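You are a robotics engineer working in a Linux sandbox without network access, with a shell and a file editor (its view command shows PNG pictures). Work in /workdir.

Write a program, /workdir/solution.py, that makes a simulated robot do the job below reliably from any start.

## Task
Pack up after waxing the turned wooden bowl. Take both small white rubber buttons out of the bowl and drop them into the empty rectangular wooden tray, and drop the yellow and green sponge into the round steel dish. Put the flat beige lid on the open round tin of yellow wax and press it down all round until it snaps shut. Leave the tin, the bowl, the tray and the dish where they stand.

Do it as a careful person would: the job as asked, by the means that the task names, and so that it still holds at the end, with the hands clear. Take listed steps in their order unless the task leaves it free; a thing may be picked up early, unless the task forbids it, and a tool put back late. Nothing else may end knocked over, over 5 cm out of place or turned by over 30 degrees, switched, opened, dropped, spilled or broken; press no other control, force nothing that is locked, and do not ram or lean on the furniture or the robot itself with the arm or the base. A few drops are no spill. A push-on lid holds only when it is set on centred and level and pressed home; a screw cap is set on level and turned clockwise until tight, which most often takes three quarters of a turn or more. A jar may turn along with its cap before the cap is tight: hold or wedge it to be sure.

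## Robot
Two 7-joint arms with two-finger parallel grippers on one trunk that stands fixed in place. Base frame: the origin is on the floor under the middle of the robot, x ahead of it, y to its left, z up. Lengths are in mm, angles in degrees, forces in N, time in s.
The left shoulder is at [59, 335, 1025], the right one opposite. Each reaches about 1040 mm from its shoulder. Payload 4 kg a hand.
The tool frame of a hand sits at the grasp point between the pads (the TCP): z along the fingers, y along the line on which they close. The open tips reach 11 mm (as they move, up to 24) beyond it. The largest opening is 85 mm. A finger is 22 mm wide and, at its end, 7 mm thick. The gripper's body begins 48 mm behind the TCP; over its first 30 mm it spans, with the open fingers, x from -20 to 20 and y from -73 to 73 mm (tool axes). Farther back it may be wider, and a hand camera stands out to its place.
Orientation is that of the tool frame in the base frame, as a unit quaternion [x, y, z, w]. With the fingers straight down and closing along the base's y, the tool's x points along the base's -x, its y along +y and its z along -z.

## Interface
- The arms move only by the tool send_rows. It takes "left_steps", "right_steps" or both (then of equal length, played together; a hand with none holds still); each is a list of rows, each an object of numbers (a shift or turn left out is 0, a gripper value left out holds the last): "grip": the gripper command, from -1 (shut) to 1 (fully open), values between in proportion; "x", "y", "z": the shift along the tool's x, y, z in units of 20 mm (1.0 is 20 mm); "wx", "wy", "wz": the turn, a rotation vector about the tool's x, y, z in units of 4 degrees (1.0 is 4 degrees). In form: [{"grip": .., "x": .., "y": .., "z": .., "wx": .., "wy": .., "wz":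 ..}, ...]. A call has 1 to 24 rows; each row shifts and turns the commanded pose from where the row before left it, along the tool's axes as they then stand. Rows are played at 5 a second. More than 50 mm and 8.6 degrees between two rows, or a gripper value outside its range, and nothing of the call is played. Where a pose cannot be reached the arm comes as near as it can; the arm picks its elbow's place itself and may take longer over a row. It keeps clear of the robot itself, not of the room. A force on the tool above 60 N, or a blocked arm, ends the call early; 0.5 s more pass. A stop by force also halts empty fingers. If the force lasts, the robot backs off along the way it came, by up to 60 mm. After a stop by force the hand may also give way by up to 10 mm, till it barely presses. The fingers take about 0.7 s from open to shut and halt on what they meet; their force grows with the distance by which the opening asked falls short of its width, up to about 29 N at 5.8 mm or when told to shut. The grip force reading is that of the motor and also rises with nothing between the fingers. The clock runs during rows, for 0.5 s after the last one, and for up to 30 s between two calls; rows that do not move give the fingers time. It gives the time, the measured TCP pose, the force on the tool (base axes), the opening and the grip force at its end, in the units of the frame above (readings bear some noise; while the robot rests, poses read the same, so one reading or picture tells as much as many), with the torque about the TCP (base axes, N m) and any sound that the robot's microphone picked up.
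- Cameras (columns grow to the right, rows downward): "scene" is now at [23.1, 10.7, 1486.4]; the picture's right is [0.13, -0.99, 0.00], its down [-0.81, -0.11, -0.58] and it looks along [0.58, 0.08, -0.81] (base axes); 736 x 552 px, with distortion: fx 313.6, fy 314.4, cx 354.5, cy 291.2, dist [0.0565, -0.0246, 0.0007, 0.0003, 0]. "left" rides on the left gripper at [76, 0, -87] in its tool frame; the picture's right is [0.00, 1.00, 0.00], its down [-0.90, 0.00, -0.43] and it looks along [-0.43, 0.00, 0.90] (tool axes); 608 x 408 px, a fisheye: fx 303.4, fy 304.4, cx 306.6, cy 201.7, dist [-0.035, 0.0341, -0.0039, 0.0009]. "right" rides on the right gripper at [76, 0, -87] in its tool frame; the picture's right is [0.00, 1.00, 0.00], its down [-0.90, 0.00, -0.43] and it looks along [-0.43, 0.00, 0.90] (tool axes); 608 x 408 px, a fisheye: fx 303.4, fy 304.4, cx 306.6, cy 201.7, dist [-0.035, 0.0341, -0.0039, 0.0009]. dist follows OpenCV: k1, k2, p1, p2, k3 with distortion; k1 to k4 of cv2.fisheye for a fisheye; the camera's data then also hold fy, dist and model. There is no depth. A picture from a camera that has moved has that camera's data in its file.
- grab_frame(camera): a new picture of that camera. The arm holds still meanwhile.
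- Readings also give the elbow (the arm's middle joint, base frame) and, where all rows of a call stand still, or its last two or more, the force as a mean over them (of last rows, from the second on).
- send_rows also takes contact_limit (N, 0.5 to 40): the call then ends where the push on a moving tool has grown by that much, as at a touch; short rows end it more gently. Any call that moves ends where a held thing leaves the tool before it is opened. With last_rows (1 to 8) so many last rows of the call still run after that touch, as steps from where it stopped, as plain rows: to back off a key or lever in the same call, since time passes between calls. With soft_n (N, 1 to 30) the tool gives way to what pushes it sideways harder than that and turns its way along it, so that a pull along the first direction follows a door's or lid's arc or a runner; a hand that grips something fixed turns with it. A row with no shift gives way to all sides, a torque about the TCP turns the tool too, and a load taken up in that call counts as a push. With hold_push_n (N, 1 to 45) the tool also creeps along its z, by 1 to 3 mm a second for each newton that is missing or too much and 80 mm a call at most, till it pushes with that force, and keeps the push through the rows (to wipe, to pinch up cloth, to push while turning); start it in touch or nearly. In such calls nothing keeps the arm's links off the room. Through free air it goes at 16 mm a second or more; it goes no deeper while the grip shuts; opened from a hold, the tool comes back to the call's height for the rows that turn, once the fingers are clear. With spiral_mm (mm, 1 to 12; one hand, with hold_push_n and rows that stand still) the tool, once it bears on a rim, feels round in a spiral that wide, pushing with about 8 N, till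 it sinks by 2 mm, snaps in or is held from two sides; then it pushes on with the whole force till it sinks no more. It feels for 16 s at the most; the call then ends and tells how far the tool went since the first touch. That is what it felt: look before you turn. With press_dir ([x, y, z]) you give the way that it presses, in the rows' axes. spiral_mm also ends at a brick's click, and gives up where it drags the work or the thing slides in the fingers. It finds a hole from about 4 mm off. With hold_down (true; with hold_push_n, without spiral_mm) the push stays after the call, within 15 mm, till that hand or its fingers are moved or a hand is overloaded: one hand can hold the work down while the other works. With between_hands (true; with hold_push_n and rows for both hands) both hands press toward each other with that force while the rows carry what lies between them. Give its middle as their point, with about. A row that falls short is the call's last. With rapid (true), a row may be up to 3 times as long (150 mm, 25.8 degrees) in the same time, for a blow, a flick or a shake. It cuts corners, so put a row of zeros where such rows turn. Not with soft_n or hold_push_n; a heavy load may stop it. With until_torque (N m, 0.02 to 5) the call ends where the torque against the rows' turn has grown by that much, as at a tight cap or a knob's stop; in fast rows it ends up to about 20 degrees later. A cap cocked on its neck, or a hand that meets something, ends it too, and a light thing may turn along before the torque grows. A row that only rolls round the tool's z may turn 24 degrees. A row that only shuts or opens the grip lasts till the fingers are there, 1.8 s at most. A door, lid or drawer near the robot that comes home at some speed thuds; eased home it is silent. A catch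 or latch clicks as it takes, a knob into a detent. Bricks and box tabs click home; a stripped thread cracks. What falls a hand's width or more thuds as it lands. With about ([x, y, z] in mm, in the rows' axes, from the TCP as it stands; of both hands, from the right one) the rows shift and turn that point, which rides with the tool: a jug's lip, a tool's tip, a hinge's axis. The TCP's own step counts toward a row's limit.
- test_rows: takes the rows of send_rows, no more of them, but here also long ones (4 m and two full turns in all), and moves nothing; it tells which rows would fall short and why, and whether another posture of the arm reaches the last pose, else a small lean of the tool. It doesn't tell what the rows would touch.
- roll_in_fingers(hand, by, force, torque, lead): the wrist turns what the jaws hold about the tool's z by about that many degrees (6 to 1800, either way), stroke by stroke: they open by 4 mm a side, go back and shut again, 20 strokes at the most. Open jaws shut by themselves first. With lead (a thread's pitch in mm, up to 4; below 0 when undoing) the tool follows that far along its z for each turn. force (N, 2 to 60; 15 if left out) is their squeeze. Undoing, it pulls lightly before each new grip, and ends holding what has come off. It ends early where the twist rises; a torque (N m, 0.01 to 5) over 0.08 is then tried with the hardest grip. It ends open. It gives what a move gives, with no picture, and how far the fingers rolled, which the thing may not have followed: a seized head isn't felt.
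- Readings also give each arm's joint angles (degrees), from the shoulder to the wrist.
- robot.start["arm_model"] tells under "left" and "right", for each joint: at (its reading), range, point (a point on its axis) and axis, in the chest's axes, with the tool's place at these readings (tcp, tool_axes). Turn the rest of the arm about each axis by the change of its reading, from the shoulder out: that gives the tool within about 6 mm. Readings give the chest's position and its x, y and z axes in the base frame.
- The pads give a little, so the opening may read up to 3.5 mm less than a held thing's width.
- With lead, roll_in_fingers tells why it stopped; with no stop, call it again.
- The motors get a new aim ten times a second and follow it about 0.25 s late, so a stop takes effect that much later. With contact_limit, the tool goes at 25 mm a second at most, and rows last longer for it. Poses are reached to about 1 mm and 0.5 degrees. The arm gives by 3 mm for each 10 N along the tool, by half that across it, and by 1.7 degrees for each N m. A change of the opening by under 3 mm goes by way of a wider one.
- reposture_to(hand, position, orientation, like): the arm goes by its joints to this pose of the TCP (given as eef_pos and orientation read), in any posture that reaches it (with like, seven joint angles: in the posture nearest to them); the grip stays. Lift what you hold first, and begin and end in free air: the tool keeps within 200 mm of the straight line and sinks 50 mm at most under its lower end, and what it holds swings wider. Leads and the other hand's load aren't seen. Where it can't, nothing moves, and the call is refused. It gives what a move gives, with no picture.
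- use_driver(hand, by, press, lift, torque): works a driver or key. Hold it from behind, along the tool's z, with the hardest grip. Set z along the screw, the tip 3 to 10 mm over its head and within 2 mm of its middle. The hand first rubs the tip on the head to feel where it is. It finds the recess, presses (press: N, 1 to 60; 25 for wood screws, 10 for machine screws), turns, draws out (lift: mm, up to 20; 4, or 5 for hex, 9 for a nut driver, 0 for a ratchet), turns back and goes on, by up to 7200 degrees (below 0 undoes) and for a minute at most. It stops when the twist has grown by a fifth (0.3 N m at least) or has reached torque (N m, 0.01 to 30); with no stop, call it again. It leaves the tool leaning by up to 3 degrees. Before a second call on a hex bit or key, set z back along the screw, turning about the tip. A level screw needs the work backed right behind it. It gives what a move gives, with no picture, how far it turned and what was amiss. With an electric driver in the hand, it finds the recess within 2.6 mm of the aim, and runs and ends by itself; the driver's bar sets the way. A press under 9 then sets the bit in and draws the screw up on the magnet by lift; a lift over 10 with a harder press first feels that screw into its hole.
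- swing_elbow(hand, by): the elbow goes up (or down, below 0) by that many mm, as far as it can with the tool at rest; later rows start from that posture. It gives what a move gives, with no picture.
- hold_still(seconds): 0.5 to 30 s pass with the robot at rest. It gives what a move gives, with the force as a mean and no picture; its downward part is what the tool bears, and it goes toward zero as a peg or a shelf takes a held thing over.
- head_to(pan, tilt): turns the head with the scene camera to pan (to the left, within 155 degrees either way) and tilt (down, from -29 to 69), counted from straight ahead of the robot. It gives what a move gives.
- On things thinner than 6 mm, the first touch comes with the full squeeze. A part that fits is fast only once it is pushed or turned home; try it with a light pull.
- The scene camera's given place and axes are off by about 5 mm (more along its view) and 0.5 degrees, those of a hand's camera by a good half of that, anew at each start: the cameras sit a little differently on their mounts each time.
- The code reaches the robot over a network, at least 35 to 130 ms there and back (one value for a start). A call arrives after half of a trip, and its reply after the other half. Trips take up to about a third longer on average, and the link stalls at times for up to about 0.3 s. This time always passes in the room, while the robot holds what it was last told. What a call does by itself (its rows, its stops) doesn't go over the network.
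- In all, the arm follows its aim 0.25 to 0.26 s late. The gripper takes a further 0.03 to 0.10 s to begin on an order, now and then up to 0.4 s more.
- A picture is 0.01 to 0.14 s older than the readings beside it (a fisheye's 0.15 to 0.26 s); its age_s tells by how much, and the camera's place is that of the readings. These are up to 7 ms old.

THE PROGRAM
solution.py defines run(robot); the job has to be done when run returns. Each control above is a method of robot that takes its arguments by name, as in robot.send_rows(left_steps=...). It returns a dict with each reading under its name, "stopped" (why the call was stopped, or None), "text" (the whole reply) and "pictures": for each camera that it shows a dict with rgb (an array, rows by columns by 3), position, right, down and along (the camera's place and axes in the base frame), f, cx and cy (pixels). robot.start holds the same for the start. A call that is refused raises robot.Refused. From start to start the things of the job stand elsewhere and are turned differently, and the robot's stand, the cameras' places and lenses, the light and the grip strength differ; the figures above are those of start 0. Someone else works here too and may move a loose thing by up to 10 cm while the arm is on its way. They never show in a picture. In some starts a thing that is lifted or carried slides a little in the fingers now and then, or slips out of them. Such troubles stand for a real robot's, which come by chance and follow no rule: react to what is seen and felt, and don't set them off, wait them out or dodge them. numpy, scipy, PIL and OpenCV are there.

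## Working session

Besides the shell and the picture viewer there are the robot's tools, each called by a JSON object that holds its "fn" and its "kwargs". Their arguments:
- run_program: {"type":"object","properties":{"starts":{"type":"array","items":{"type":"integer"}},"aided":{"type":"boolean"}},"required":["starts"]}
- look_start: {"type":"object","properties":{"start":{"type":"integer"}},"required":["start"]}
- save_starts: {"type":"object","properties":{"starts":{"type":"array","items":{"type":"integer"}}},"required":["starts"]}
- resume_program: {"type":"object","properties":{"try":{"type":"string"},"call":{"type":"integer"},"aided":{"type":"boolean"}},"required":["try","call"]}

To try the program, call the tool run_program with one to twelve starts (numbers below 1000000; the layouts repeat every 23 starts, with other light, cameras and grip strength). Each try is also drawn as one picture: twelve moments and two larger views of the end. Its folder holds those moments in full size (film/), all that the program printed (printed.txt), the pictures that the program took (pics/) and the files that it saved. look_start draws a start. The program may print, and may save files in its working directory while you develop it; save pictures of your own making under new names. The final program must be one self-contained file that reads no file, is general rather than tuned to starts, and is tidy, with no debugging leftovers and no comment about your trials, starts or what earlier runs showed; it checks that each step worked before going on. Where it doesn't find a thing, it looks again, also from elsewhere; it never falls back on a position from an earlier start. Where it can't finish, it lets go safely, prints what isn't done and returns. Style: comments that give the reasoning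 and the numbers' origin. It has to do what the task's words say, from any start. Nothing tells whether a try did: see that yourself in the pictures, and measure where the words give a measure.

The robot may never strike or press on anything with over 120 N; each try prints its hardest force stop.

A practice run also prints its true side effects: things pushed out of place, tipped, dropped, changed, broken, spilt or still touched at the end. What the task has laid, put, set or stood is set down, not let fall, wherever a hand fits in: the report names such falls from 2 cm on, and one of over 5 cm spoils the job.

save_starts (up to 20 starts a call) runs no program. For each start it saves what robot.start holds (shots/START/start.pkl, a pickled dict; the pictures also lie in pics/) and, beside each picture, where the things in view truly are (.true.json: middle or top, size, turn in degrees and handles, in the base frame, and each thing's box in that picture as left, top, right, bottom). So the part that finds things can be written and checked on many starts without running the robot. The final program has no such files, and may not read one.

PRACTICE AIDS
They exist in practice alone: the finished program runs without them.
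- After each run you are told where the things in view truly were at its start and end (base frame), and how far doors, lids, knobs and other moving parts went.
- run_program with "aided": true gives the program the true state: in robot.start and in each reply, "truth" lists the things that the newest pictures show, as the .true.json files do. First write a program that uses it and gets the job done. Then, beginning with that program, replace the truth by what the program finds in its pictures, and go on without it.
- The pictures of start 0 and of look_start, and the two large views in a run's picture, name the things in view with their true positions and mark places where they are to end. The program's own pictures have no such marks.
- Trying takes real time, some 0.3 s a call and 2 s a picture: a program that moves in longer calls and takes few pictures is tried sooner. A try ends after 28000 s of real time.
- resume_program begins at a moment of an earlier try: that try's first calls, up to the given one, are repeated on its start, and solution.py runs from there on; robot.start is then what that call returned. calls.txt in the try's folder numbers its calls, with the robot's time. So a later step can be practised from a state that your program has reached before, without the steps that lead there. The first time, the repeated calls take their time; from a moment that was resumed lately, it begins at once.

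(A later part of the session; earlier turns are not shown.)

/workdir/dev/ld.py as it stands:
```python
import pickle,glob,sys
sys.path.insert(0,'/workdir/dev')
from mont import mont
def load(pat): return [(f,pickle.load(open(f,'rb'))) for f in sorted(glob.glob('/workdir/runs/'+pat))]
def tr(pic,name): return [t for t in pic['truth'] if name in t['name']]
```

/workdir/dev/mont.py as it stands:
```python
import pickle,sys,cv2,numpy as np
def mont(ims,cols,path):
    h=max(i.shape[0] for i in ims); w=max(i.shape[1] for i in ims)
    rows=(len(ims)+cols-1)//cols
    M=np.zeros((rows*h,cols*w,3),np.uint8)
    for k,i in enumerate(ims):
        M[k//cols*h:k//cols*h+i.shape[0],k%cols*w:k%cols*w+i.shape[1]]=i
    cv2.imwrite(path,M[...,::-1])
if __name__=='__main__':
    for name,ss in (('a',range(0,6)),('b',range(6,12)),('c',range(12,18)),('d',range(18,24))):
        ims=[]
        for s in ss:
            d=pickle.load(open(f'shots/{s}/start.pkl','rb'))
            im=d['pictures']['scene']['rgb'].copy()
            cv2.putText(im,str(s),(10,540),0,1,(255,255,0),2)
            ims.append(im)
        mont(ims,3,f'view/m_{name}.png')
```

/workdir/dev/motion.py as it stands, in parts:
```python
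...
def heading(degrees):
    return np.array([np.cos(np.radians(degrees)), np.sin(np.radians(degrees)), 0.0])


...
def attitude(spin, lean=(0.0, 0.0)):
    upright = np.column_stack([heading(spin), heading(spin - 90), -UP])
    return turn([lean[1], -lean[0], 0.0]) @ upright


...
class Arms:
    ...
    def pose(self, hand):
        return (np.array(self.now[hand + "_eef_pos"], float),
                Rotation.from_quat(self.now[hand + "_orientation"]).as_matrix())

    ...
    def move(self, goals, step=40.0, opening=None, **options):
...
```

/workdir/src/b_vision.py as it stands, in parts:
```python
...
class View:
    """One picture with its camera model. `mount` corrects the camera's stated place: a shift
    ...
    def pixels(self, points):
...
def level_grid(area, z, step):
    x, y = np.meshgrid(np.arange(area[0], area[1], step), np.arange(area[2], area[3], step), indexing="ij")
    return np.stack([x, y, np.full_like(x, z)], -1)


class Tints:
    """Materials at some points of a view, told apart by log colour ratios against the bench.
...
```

View /workdir/start0/pics/000_scene.png

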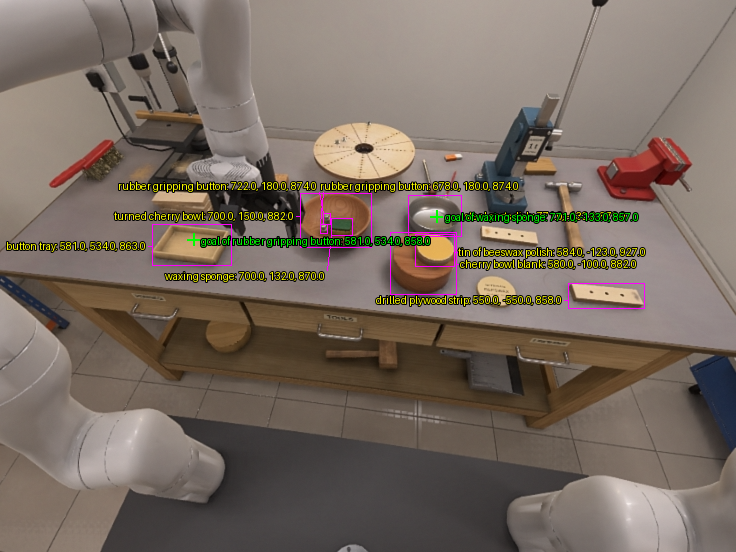

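```bash
cd /workdir && cat > dev/t5.py <<'EOF'
exec(open('src/a_head.py').read()); exec(open('src/b_vision.py').read()); exec(open('dev/ld.py').read())
np.set_printoptions(precision=2,suppress=True,linewidth=200)
ims=[]
for f,p in load('00[89]*/*tin.pkl'):
    v=View(p); t=tr(p,'tin of')
    if not t: continue
    c=np.array(t[0]['centre'],float); c[2]=939
    g=level_grid((c[0]-40,c[0]+40,c[1]-40,c[1]+40),939,2.)
    T=Tints(v,g); m=(np.linalg.norm(g-c,axis=-1)<38)&(T.light>-.8)
    q=lambda a:np.percentile(a[m],[2,50,98])
    print(f[14:],v.grey,'red',q(T.red),'yel',q(T.yellow),'li',q(T.light), T.wax[m].mean().round(2))
    if T.wax[m].mean()<.8: ims.append(p['rgb'])
mont(ims[:9],3,'view/a.png')
EOF
python3 dev/t5.py
```

```text
008_start0/snap_03_left_tin.pkl [145.36 136.02 135.68] red [0.12 0.15 0.19] yel [0.5  0.63 0.79] li [0.15 0.27 0.3 ] 1.0
008_start0/snap_04_left_tin.pkl [158.26 148.28 148.  ] red [0.13 0.16 0.18] yel [0.63 0.72 0.78] li [0.2  0.23 0.28] 1.0
008_start0/snap_05_left_tin.pkl [157.37 147.92 148.06] red [0.12 0.15 0.19] yel [0.54 0.68 0.81] li [0.15 0.24 0.28] 1.0
008_start0/snap_06_left_tin.pkl [156.18 145.98 145.28] red [0.12 0.14 0.16] yel [0.61 0.66 0.7 ] li [0.24 0.27 0.3 ] 1.0
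008_start0/snap_10_right_tin.pkl [150.38 139.44 140.59] red [0.12 0.15 0.17] yel [0.63 0.74 0.76] li [0.26 0.29 0.33] 1.0
008_start0/snap_11_right_tin.pkl [155.47 144.94 146.88] red [0.12 0.15 0.19] yel [0.6  0.66 0.79] li [0.19 0.28 0.32] 1.0
008_start0/snap_12_right_tin.pkl [158.74 147.59 149.1 ] red [0.06 0.07 0.17] yel [0.33 0.37 0.6 ] li [0.21 0.38 0.4 ] 0.13
008_start0/snap_13_right_tin.pkl [158.9  147.95 149.85] red [0.12 0.14 0.16] yel [0.59 0.64 0.7 ] li [0.25 0.3  0.32] 1.0
008_start1/snap_03_left_tin.pkl [156.66 153.21 153.43] red [0.14 0.17 0.18] yel [0.45 0.61 0.73] li [0.25 0.3  0.34] 0.96
008_start1/snap_04_left_tin.pkl [153.9  151.   151.26] red [0.17 0.18 0.2 ] yel [0.58 0.71 0.8 ] li [0.24 0.28 0.32] 1.0
008_start1/snap_05_left_tin.pkl [162.72 160.77 162.29] red [0.14 0.18 0.2 ] yel [0.49 0.65 0.76] li [0.19 0.27 0.31] 1.0
008_start1/snap_06_left_tin.pkl [170.41 167.75 167.16] red [0.06 0.09 0.12] yel [0.57 0.65 0.72] li [0.29 0.31 0.35] 1.0
008_start1/snap_10_right_tin.pkl [157.63 149.89 147.4 ] red [0.17 0.19 0.2 ] yel [0.75 0.79 0.83] li [0.26 0.28 0.32] 1.0
008_start1/snap_11_right_tin.pkl [155.99 149.7  149.05] red [0.18 0.19 0.21] yel [0.66 0.73 0.81] li [0.21 0.27 0.3 ] 1.0
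008_start1/snap_12_right_tin.pkl [167.83 160.94 159.85] red [0.03 0.07 0.19] yel [0.32 0.39 0.57] li [0.15 0.36 0.39] 0.14
008_start1/snap_13_right_tin.pkl [171.2  164.   162.92] red [0.09 0.11 0.14] yel [0.68 0.71 0.75] li [0.26 0.29 0.32] 1.0
008_start3/snap_03_left_tin.pkl [140.49 132.81 130.62] red [0.16 0.18 0.21] yel [0.57 0.71 0.82] li [0.13 0.25 0.28] 1.0
008_start3/snap_04_left_tin.pkl [158.88 150.15 147.45] red [0.17 0.18 0.19] yel [0.67 0.75 0.81] li [0.21 0.25 0.27] 1.0
008_start3/snap_05_left_tin.pkl [161.73 153.74 152.06] red [0.15 0.18 0.2 ] yel [0.58 0.72 0.8 ] li [0.16 0.23 0.27] 1.0
008_start3/snap_06_left_tin.pkl [157.98 149.4  146.22] red [0.16 0.17 0.18] yel [0.66 0.71 0.74] li [0.25 0.27 0.29] 1.0
008_start3/snap_10_right_tin.pkl [161.88 153.05 153.25] red [0.15 0.18 0.19] yel [0.71 0.79 0.82] li [0.23 0.26 0.31] 1.0
008_start3/snap_11_right_tin.pkl [150.75 143.19 144.  ] red [0.16 0.18 0.21] yel [0.66 0.71 0.81] li [0.17 0.26 0.3 ] 1.0
008_start3/snap_12_right_tin.pkl [150.25 142.59 143.53] red [0.1  0.12 0.18] yel [0.33 0.4  0.59] li [0.19 0.36 0.39] 0.17
008_start3/snap_13_right_tin.pkl [153.63 146.   146.93] red [0.16 0.17 0.19] yel [0.64 0.7  0.75] li [0.23 0.27 0.31] 1.0
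008_start4/snap_03_left_tin.pkl [160.   154.86 154.29] red [0.11 0.14 0.19] yel [0.53 0.66 0.78] li [0.25 0.33 0.36] 1.0
008_start4/snap_04_left_tin.pkl [172.   166.54 166.12] red [0.09 0.12 0.16] yel [0.65 0.73 0.79] li [0.24 0.27 0.31] 1.0
008_start4/snap_05_left_tin.pkl [156.5  151.96 152.31] red [0.11 0.14 0.18] yel [0.45 0.59 0.75] li [0.18 0.27 0.33] 0.95
008_start4/snap_06_left_tin.pkl [162.59 157.64 157.  ] red [0.12 0.15 0.17] yel [0.59 0.66 0.7 ] li [0.27 0.29 0.33] 1.0
008_start4/snap_10_right_tin.pkl [144.78 134.47 132.3 ] red [0.14 0.17 0.18] yel [0.67 0.78 0.8 ] li [0.25 0.29 0.33] 1.0
008_start4/snap_11_right_tin.pkl [144.48 134.77 133.28] red [0.15 0.17 0.2 ] yel [0.63 0.7  0.81] li [0.19 0.28 0.31] 1.0
008_start4/snap_12_right_tin.pkl [170.75 159.59 158.16] red [0.04 0.06 0.18] yel [0.32 0.38 0.61] li [0.15 0.34 0.36] 0.16
008_start4/snap_13_right_tin.pkl [153.06 142.63 141.12] red [0.14 0.16 0.18] yel [0.62 0.68 0.74] li [0.24 0.28 0.33] 1.0
009_start1/snap_03_left_tin.pkl [158.16 154.76 154.7 ] red [0.14 0.17 0.19] yel [0.45 0.61 0.74] li [0.24 0.3  0.34] 0.95
009_start1/snap_04_left_tin.pkl [171.   167.82 168.2 ] red [0.08 0.12 0.16] yel [0.58 0.7  0.79] li [0.24 0.28 0.32] 1.0
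009_start1/snap_05_left_tin.pkl [160.69 158.84 160.35] red [0.15 0.18 0.2 ] yel [0.48 0.64 0.75] li [0.19 0.27 0.31] 0.99
009_start1/snap_06_left_tin.pkl [166.72 164.42 165.94] red [0.07 0.1  0.12] yel [0.41 0.49 0.56] li [0.31 0.33 0.35] 0.74
009_start1/snap_07_left_tin.pkl [152.22 149.77 149.53] red [0.14 0.16 0.18] yel [0.46 0.56 0.66] li [0.31 0.35 0.38] 0.97
009_start1/snap_11_right_tin.pkl [150.31 142.81 140.76] red [0.18 0.19 0.2 ] yel [0.74 0.78 0.82] li [0.27 0.3  0.32] 1.0
009_start1/snap_12_right_tin.pkl [154.85 148.41 147.97] red [0.18 0.2  0.21] yel [0.65 0.76 0.83] li [0.21 0.24 0.29] 1.0
009_start1/snap_13_right_tin.pkl [151.4  145.22 144.06] red [0.11 0.14 0.22] yel [0.32 0.4  0.84] li [-0.06  0.36  0.4 ] 0.33
009_start1/snap_14_right_tin.pkl [137.22 130.41 128.28] red [0.17 0.18 0.19] yel [0.67 0.75 0.79] li [0.33 0.36 0.38] 1.0
009_start1/snap_15_right_tin.pkl [152.26 145.44 144.25] red [0.16 0.17 0.19] yel [0.54 0.63 0.69] li [0.3  0.33 0.36] 1.0
009_start3/snap_03_left_tin.pkl [153.51 145.04 142.77] red [0.16 0.17 0.2 ] yel [0.56 0.7  0.8 ] li [0.15 0.25 0.28] 1.0
009_start3/snap_04_left_tin.pkl [139.05 131.47 129.16] red [0.17 0.18 0.2 ] yel [0.68 0.77 0.83] li [0.21 0.25 0.27] 1.0
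009_start3/snap_05_left_tin.pkl [158.92 151.07 149.5 ] red [0.15 0.18 0.2 ] yel [0.57 0.72 0.8 ] li [0.16 0.23 0.28] 1.0
009_start3/snap_06_left_tin.pkl [157.82 149.64 148.  ] red [0.07 0.08 0.1 ] yel [0.33 0.37 0.43] li [0.34 0.36 0.37] 0.0
009_start3/snap_07_left_tin.pkl [153.   144.59 141.69] red [0.16 0.17 0.18] yel [0.67 0.72 0.75] li [0.24 0.27 0.29] 1.0
009_start3/snap_11_right_tin.pkl [137.28 129.7  129.65] red [0.14 0.17 0.19] yel [0.58 0.7  0.78] li [0.26 0.31 0.35] 1.0
009_start3/snap_12_right_tin.pkl [151.7  144.21 145.08] red [0.17 0.19 0.21] yel [0.66 0.77 0.84] li [0.17 0.23 0.3 ] 1.0
009_start3/snap_13_right_tin.pkl [155.59 147.45 148.01] red [0.11 0.16 0.2 ] yel [0.39 0.59 0.76] li [0.06 0.29 0.38] 0.84
009_start3/snap_14_right_tin.pkl [147.59 139.66 139.81] red [0.15 0.17 0.18] yel [0.63 0.75 0.81] li [0.29 0.31 0.33] 1.0
009_start3/snap_15_right_tin.pkl [164.06 155.97 156.95] red [0.14 0.16 0.19] yel [0.62 0.68 0.73] li [0.24 0.28 0.31] 1.0
009_start8/snap_03_left_tin.pkl [147.83 141.47 142.31] red [0.14 0.17 0.19] yel [0.47 0.62 0.76] li [0.21 0.29 0.33] 0.98
009_start8/snap_04_left_tin.pkl [141.89 135.95 136.47] red [0.17 0.18 0.19] yel [0.62 0.73 0.79] li [0.23 0.26 0.29] 1.0
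009_start8/snap_05_left_tin.pkl [148.5  143.13 145.2 ] red [0.14 0.17 0.2 ] yel [0.48 0.65 0.76] li [0.18 0.26 0.32] 0.99
009_start8/snap_06_left_tin.pkl [151.4  146.   147.56] red [0.09 0.1  0.12] yel [0.35 0.41 0.47] li [0.34 0.36 0.37] 0.02
009_start8/snap_07_left_tin.pkl [141.12 135.25 136.22] red [0.15 0.17 0.18] yel [0.56 0.65 0.73] li [0.26 0.29 0.33] 1.0
009_start8/snap_11_right_tin.pkl [145.31 140.57 144.39] red [0.16 0.18 0.19] yel [0.64 0.74 0.78] li [0.25 0.3  0.33] 1.0
009_start8/snap_12_right_tin.pkl [147.44 143.53 148.38] red [0.17 0.19 0.21] yel [0.67 0.77 0.84] li [0.19 0.24 0.3 ] 1.0
009_start8/snap_13_right_tin.pkl [150.97 146.77 150.9 ] red [0.12 0.18 0.21] yel [0.41 0.61 0.82] li [-0.02  0.23  0.37] 0.89
009_start8/snap_14_right_tin.pkl [140.12 135.8  139.36] red [0.15 0.17 0.18] yel [0.61 0.73 0.81] li [0.29 0.31 0.34] 1.0
009_start8/snap_15_right_tin.pkl [146.33 142.28 146.93] red [0.16 0.17 0.19] yel [0.59 0.68 0.72] li [0.25 0.3  0.33] 1.0
```

View /workdir/view/a.png

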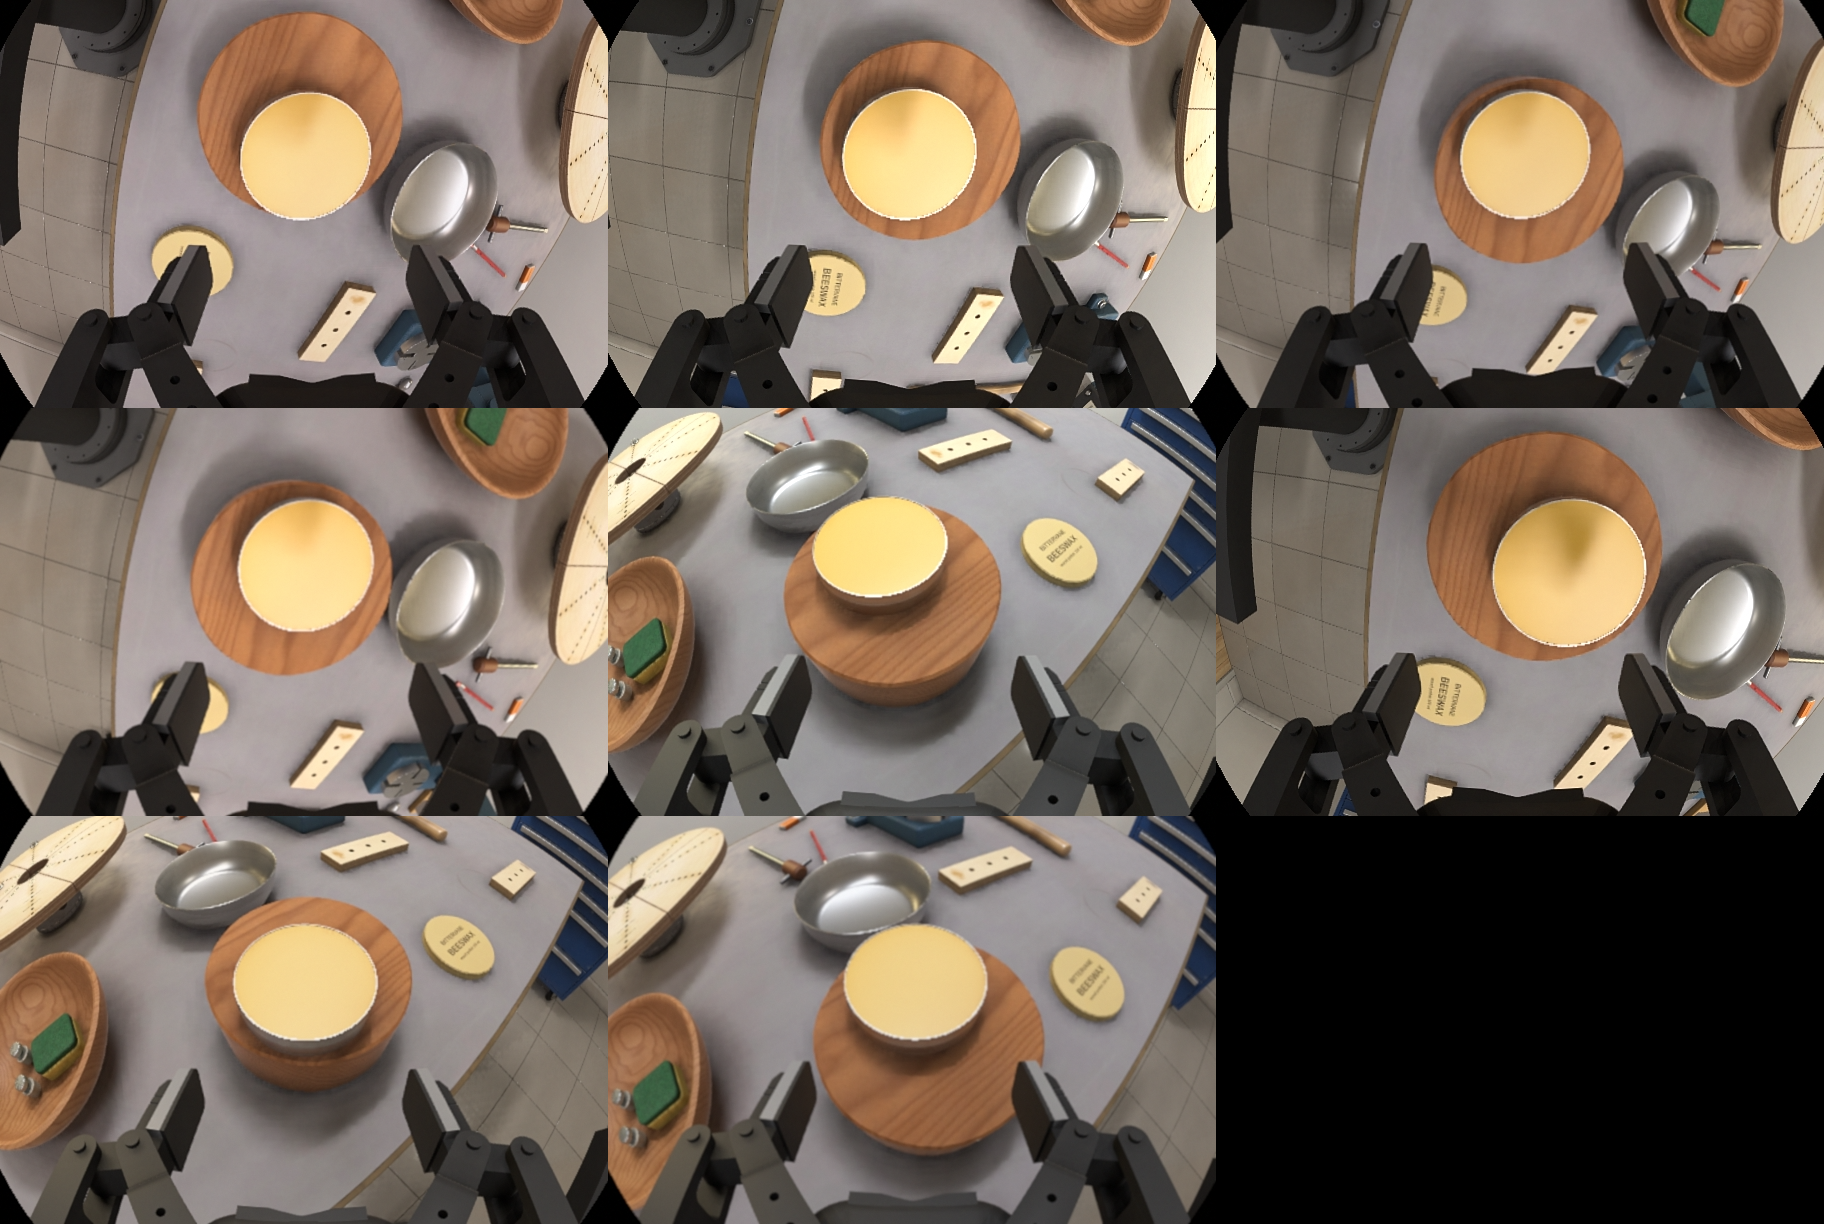

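```bash
cd /workdir && cat > dev/t6.py <<'EOF'
exec(open('src/a_head.py').read()); exec(open('src/b_vision.py').read()); exec(open('dev/ld.py').read())
np.set_printoptions(precision=2,suppress=True,linewidth=200)
ims=[]
for f,p in load('009*/*bowl.pkl'):
    v=View(p); t=tr(p,'sponge')[0]
    c=v.pixels(np.array(t['centre'])+[0,18,10]).astype(int)
    im=p['rgb'][max(c[1]-70,0):c[1]+70,c[0]-80:c[0]+80]
    ims.append(cv2.resize(im,None,fx=2.8,fy=2.8,interpolation=cv2.INTER_CUBIC))
mont(ims,4,'view/a.png')
print(tr(p,'gripping'),tr(p,'sponge'))
EOF
python3 dev/t6.py
```

```text
[{'name': 'rubber gripping button', 'centre': [728.0, 130.0, 874.0], 'size': [19.0, 19.0, 34.0], 'yaw': -90.0, 'tilt': 0, 'foot_top_z': [857.0, 891.0]}, {'name': 'rubber gripping button', 'centre': [772.0, 130.0, 874.0], 'size': [19.0, 19.0, 34.0], 'yaw': -90.0, 'tilt': 0, 'foot_top_z': [857.0, 891.0]}] [{'name': 'waxing sponge', 'centre': [750.0, 82.0, 870.0], 'corners': [[770.0, 55.0, 868.0], [770.0, 109.0, 868.0], [730.0, 109.0, 868.0], [730.0, 55.0, 868.0]], 'top_z': 883.0}]
```

View /workdir/view/a.png

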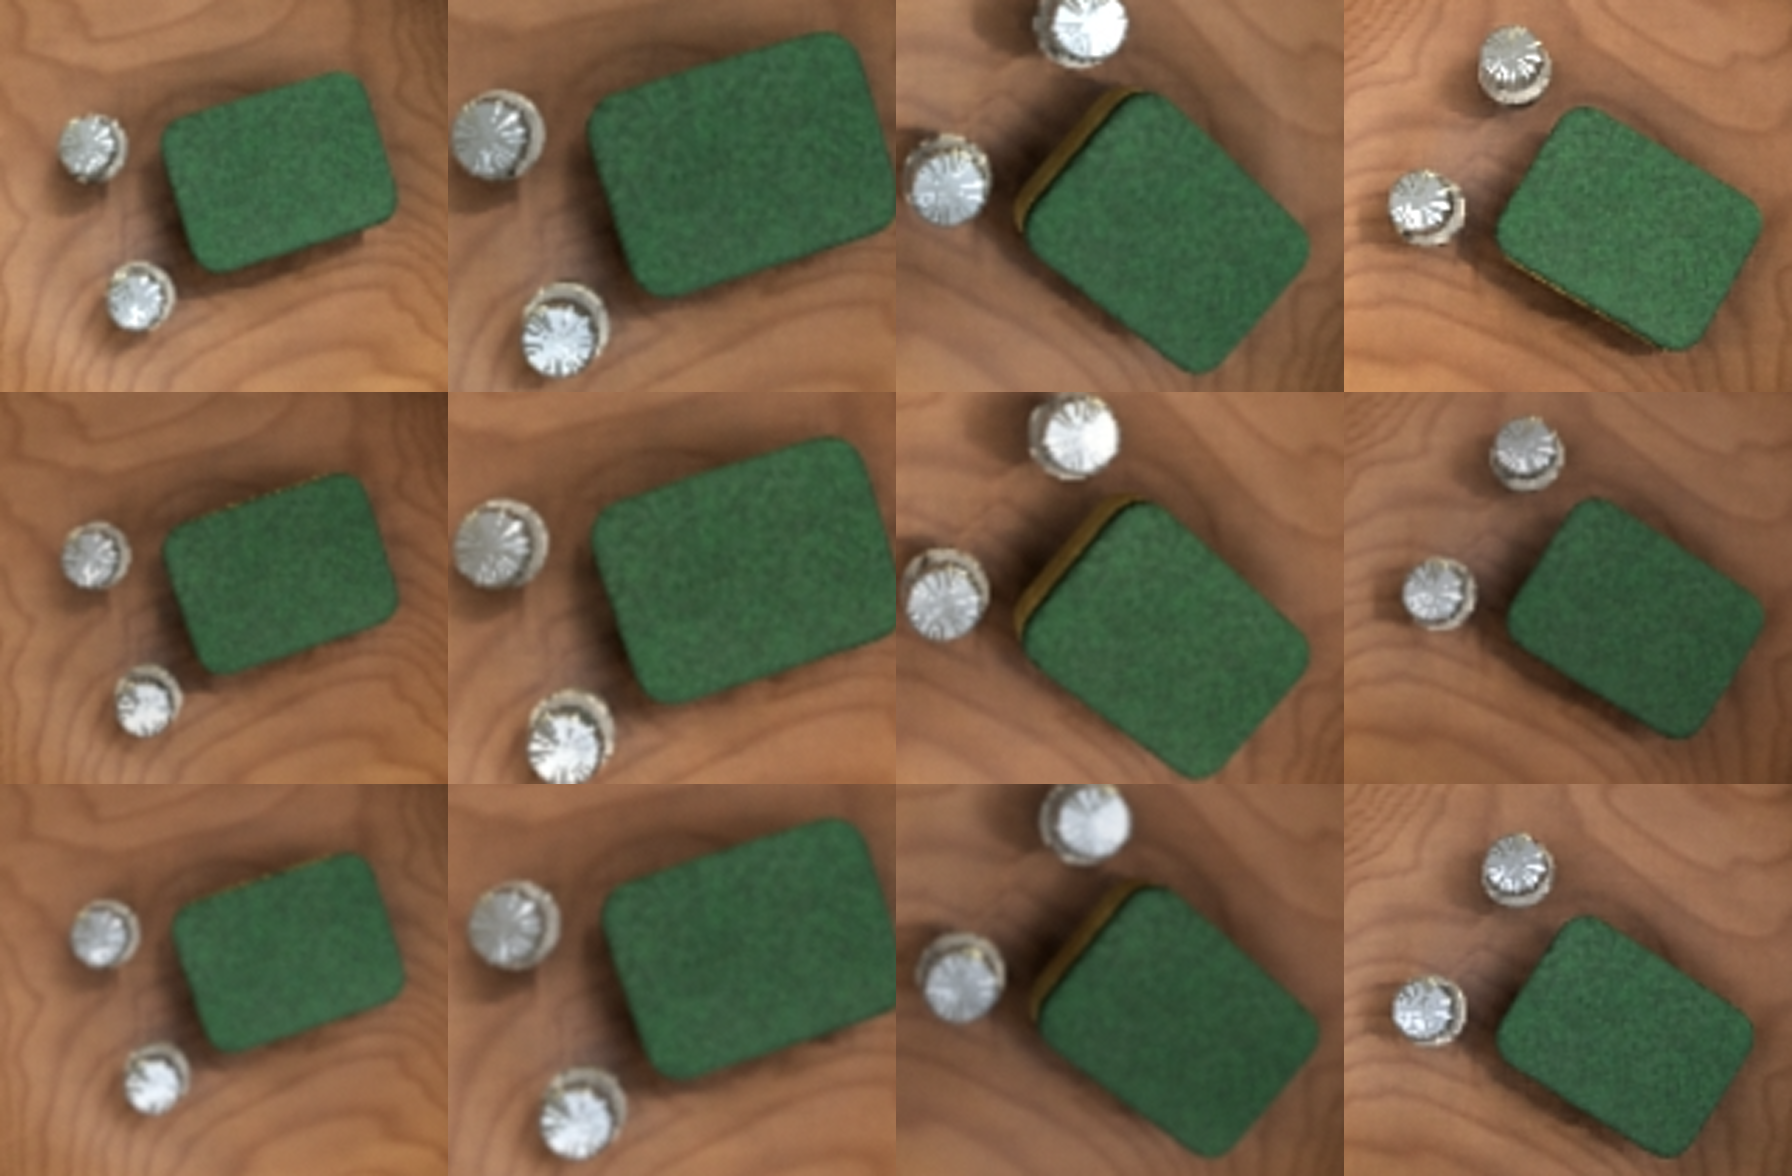

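```bash
cd /workdir && cat > dev/e6.py <<'EOF'
np.set_printoptions(precision=1,suppress=True,linewidth=200)
def run(robot):
    a=Arms(robot)
    def probe(h,c,b,rs,top,spin):
        R=attitude(spin)
        a.move({h:(np.array([*(c+heading(b)*rs[0])[:2],top+70.]),R)},opening={h:0})
        z=top+26
        for r in rs:
            p=c+heading(b)*r
            a.move({h:(np.array([p[0],p[1],z+4]),R)})
            a.move({h:(np.array([p[0],p[1],870.]),R)},step=4,contact_limit=2)
            q=a.pose(h)[0]; z=q[2]
            print(h,r,'r',np.linalg.norm((q-c)[:2]).round(1),'tip z',(q[2]-23.8).round(1),a.now[h+'_wrist_force'],a.now['stopped'] and a.now['stopped'][:30])
            a.move({h:(q+[0,0,4],R)})
        a.move({h:(np.array([q[0],q[1],1020]),R)})
    probe('left',np.array([700,150,0.]),180,[84,78,70,62,54,46,38],913,-90)
    probe('left',np.array([581,534,0.]),180,[0],876,0)
    a.move({'left':(np.array([330,620,1130.]),attitude(20))})
    T={t['name']:t for t in robot.start['truth']}
    print(T['steel parts dish'],T['button tray'])
    a.move({'right':(np.array([600,-300,1080.]),attitude(20))})
    c=np.array(T['steel parts dish']['centre'])
    h='right'
    for r in (60,52,44,36,20,0):
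        R=attitude(15,25*heading(15)[:2])
        p=c+heading(105)*r-R[:,2]*23.8
        a.move({h:(np.array([p[0],p[1],940.]),R)},opening={h:0})
        a.move({h:(np.array([p[0],p[1],860.]),R)},step=5,contact_limit=2)
        q=a.pose(h)[0]; t=q+R[:,2]*23.8
        print(h,r,'r',np.linalg.norm((t-c)[:2]).round(1),'tip z',(t[2]-11*np.sin(np.radians(25))).round(1),a.now[h+'_wrist_force'])
        a.move({h:(np.array([q[0],q[1],940.]),R)})
EOF
cat dev/motion.py dev/e6.py > solution.py
```

```text
(no output)
```

{"fn": "run_program", "kwargs": {"starts": [0], "aided": true}}

```text
start 0: the program ran to its end; ended at 74 s after 49 calls; force stops 0; side effects: none; picture: runs/010_start0/film.png
truly, at the start (base frame, mm): tin of beeswax polish middle [584.0, -123.0, 927.0], turned -99.0 degrees; rubber gripping button middle [678.0, 180.0, 874.0], turned -90.0 degrees; button tray middle [581.0, 534.0, 863.0], turned 89.0 degrees; rubber gripping button middle [722.0, 180.0, 874.0], turned -90.0 degrees; waxing sponge middle [700.0, 132.0, 870.0]; steel parts dish middle [771.0, -133.0, 873.0], turned -115.0 degrees; turned cherry bowl middle [700.0, 150.0, 882.0], turned -90.0 degrees; drilled plywood strip middle [550.0, -550.0, 858.0], turned -90.0 degrees; cherry bowl blank middle [580.0, -100.0, 882.0], turned -90.0 degrees
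truly, at the end (base frame, mm): tin of beeswax polish middle [584.0, -123.0, 927.0], turned -99.0 degrees; rubber gripping button middle [674.0, 160.0, 867.0], turned 119.0 degrees; button tray middle [581.0, 534.0, 863.0], turned 89.0 degrees; rubber gripping button middle [703.0, 179.0, 866.0], turned -89.0 degrees; waxing sponge middle [704.0, 133.0, 870.0]; steel parts dish middle [770.0, -130.0, 873.0], turned -115.0 degrees; cherry bowl blank middle [580.0, -100.0, 882.0], turned -90.0 degrees; long chuck key middle [996.0, -123.0, 859.0], turned -82.0 degrees; drilled plywood strip middle [735.0, -350.0, 858.0], turned -94.0 degrees; pencil middle [970.0, -200.0, 854.0], turned -15.0 degrees; fourth plywood jaw middle [960.0, 13.0, 935.0], slid to -0.0 (shut 0.0, open 18.0); slotted anvil plate middle [885.0, -361.0, 898.0], turned to 0.0 degrees (shut 0.0, open 270.0); press ram middle [899.0, -360.0, 1054.0], slid to 0.0 (shut 0.0, open 29.0); wax tin lid middle [530.0, -290.0, 855.0], turned -90.0 degrees; turned cherry bowl middle [699.0, 150.0, 882.0], turned -91.0 degrees; third plywood jaw middle [909.0, 136.0, 935.0], slid to 0.0 (shut 0.0, open 18.0)
truly, parts that move: tool drawer slides from 0 (shut) to 330 (open) mm: 0 at the start, 0 to 0 on the way, 0 at the end; third plywood jaw slides from 0 (shut) to 18 (open) mm: 0 at the start, 0 to 0 on the way, 0 at the end; fourth plywood jaw slides from 0 (shut) to 18 (open) mm: -0 at the start, -0 to -0 on the way, -0 at the end; second plywood jaw slides from 0 (shut) to 18 (open) mm: 0 at the start, 0 to 0 on the way, 0 at the end; first plywood jaw slides from 0 (shut) to 18 (open) mm: 0 at the start, 0 to 0 on the way, 0 at the end; fixings drawer slides from 0 (shut) to 330 (open) mm: 0 at the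 start, 0 to 0 on the way, 0 at the end; drill table slides from 0 (shut) to 32 (open) mm: 0 at the start, 0 to 0 on the way, 0 at the end; drill spindle turns from 0 (shut) to 360 (open) degrees: 0 at the start, 0 to 0 on the way, 0 at the end
left 84 r 84.4 tip z 907.1 [0.1, 0.0, 0.9] stopped in row 5 (left hand): 
left 78 r 78.1 tip z 889.5 [-0.8, -0.1, -0.7] stopped in row 8 (left hand): 
left 70 r 69.2 tip z 873.3 [1.8, 0.1, -0.1] stopped in row 7 (left hand): 
left 62 r 62.8 tip z 868.6 [0.5, -0.2, 1.0] stopped in row 4 (left hand): 
left 54 r 53.6 tip z 867.1 [0.0, -0.5, 0.1] stopped in row 3 (left hand): 
left 46 r 45.9 tip z 872.6 [-0.5, 0.4, 1.4] stopped in row 2 (left hand): 
left 38 r 38.2 tip z 873.7 [-0.1, 0.9, 0.7] stopped in row 3 (left hand): 
left 0 r 2.5 tip z 854.9 [0.6, 0.0, -0.3] stopped in row 9 (left hand): 
{'name': 'steel parts dish', 'centre': [771.0, -133.0, 873.0], 'size': [152.0, 148.0, 45.0], 'yaw': -115.0, 'tilt': 0, 'foot_top_z': [850.0, 895.0]} {'name': 'button tray', 'centre': [581.0, 534.0, 863.0], 'size': [170.0, 110.0, 26.0], 'yaw': 89.0, 'tilt': 0, 'foot_top_z': [850.0, 876.0]}
right 60 r 59.7 tip z 884.9 [-0.6, 0.1, 0.0]
right 52 r 50.2 tip z 856.1 [0.6, 0.4, 0.0]
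right 44 r 44.7 tip z 855.6 [-0.7, -0.1, 0.7]
right 36 r 37.0 tip z 854.0 [-0.6, -0.9, 0.3]
right 20 r 20.0 tip z 854.1 [-0.4, -0.1, 0.7]
right 0 r 1.7 tip z 854.2 [-0.3, 0.1, 0.3]
```

View /workdir/runs/010_start0/film.png

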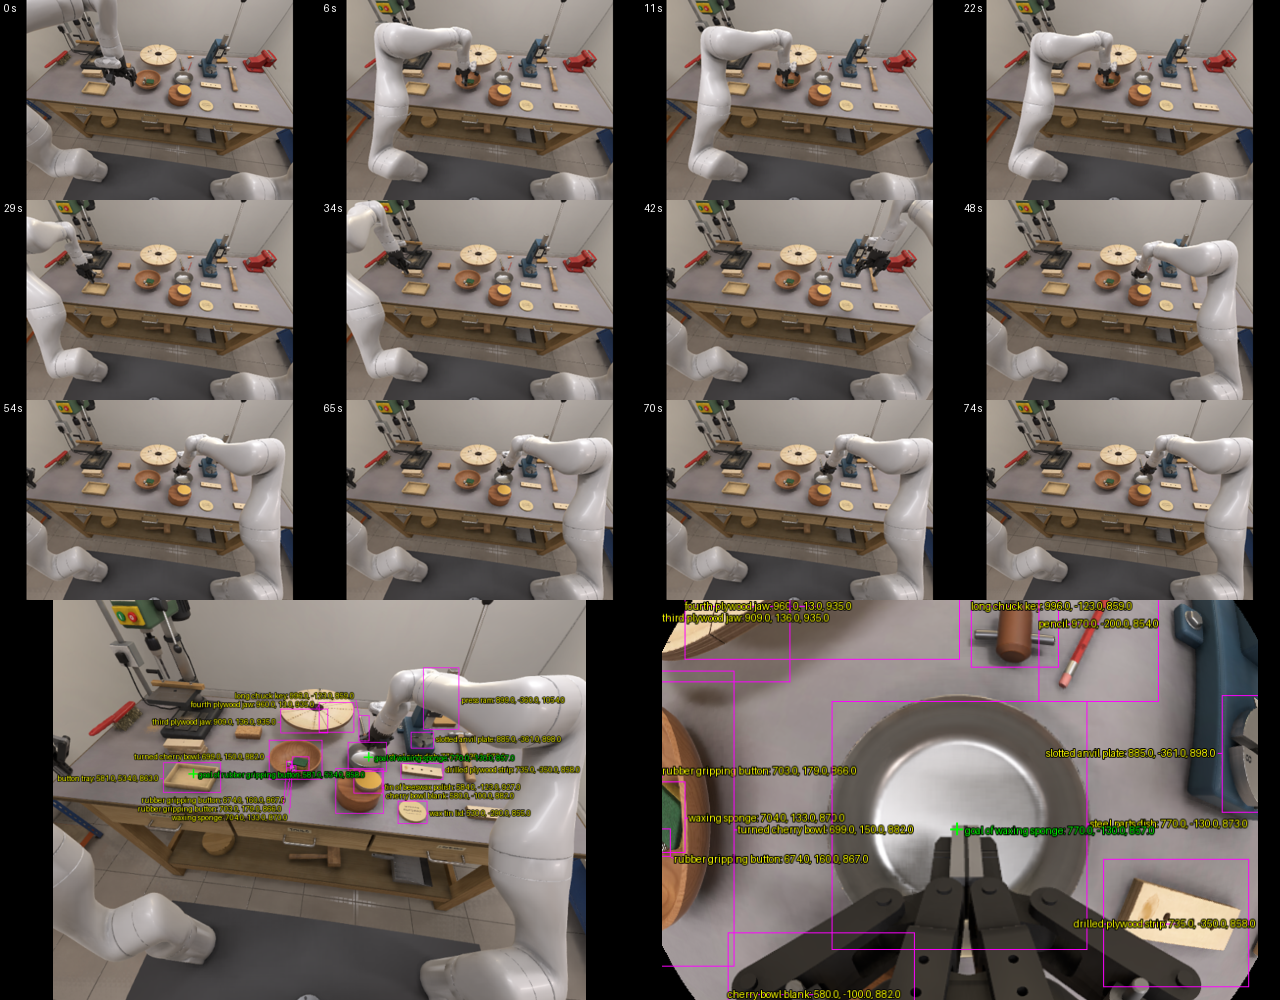

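```bash
cd /workdir && ls runs/010_start0/film; cat runs/010_start0/calls.txt | cut -c1-200 | head -30
```

```text
00_0s.png
01_6s.png
02_11s.png
03_22s.png
04_29s.png
05_34s.png
06_42s.png
07_48s.png
08_54s.png
09_65s.png
10_70s.png
11_74s.png
1 3.1 s send_rows
2 4.1 s send_rows
3 5.6 s send_rows
4 6.3 s send_rows
5 7.1 s send_rows
6 9.2 s send_rows
7 10.0 s send_rows
8 10.7 s send_rows
9 12.7 s send_rows
10 13.5 s send_rows
11 14.2 s send_rows
12 15.6 s send_rows
13 16.6 s send_rows
14 17.5 s send_rows
15 18.7 s send_rows
16 19.4 s send_rows
17 20.2 s send_rows
18 21.1 s send_rows
19 21.9 s send_rows
20 22.6 s send_rows
21 23.8 s send_rows
22 24.6 s send_rows
23 25.8 s send_rows
24 28.7 s send_rows
25 29.7 s send_rows
26 32.1 s send_rows
27 32.8 s send_rows
28 34.2 s send_rows
29 37.1 s send_rows
30 42.5 s send_rows
```

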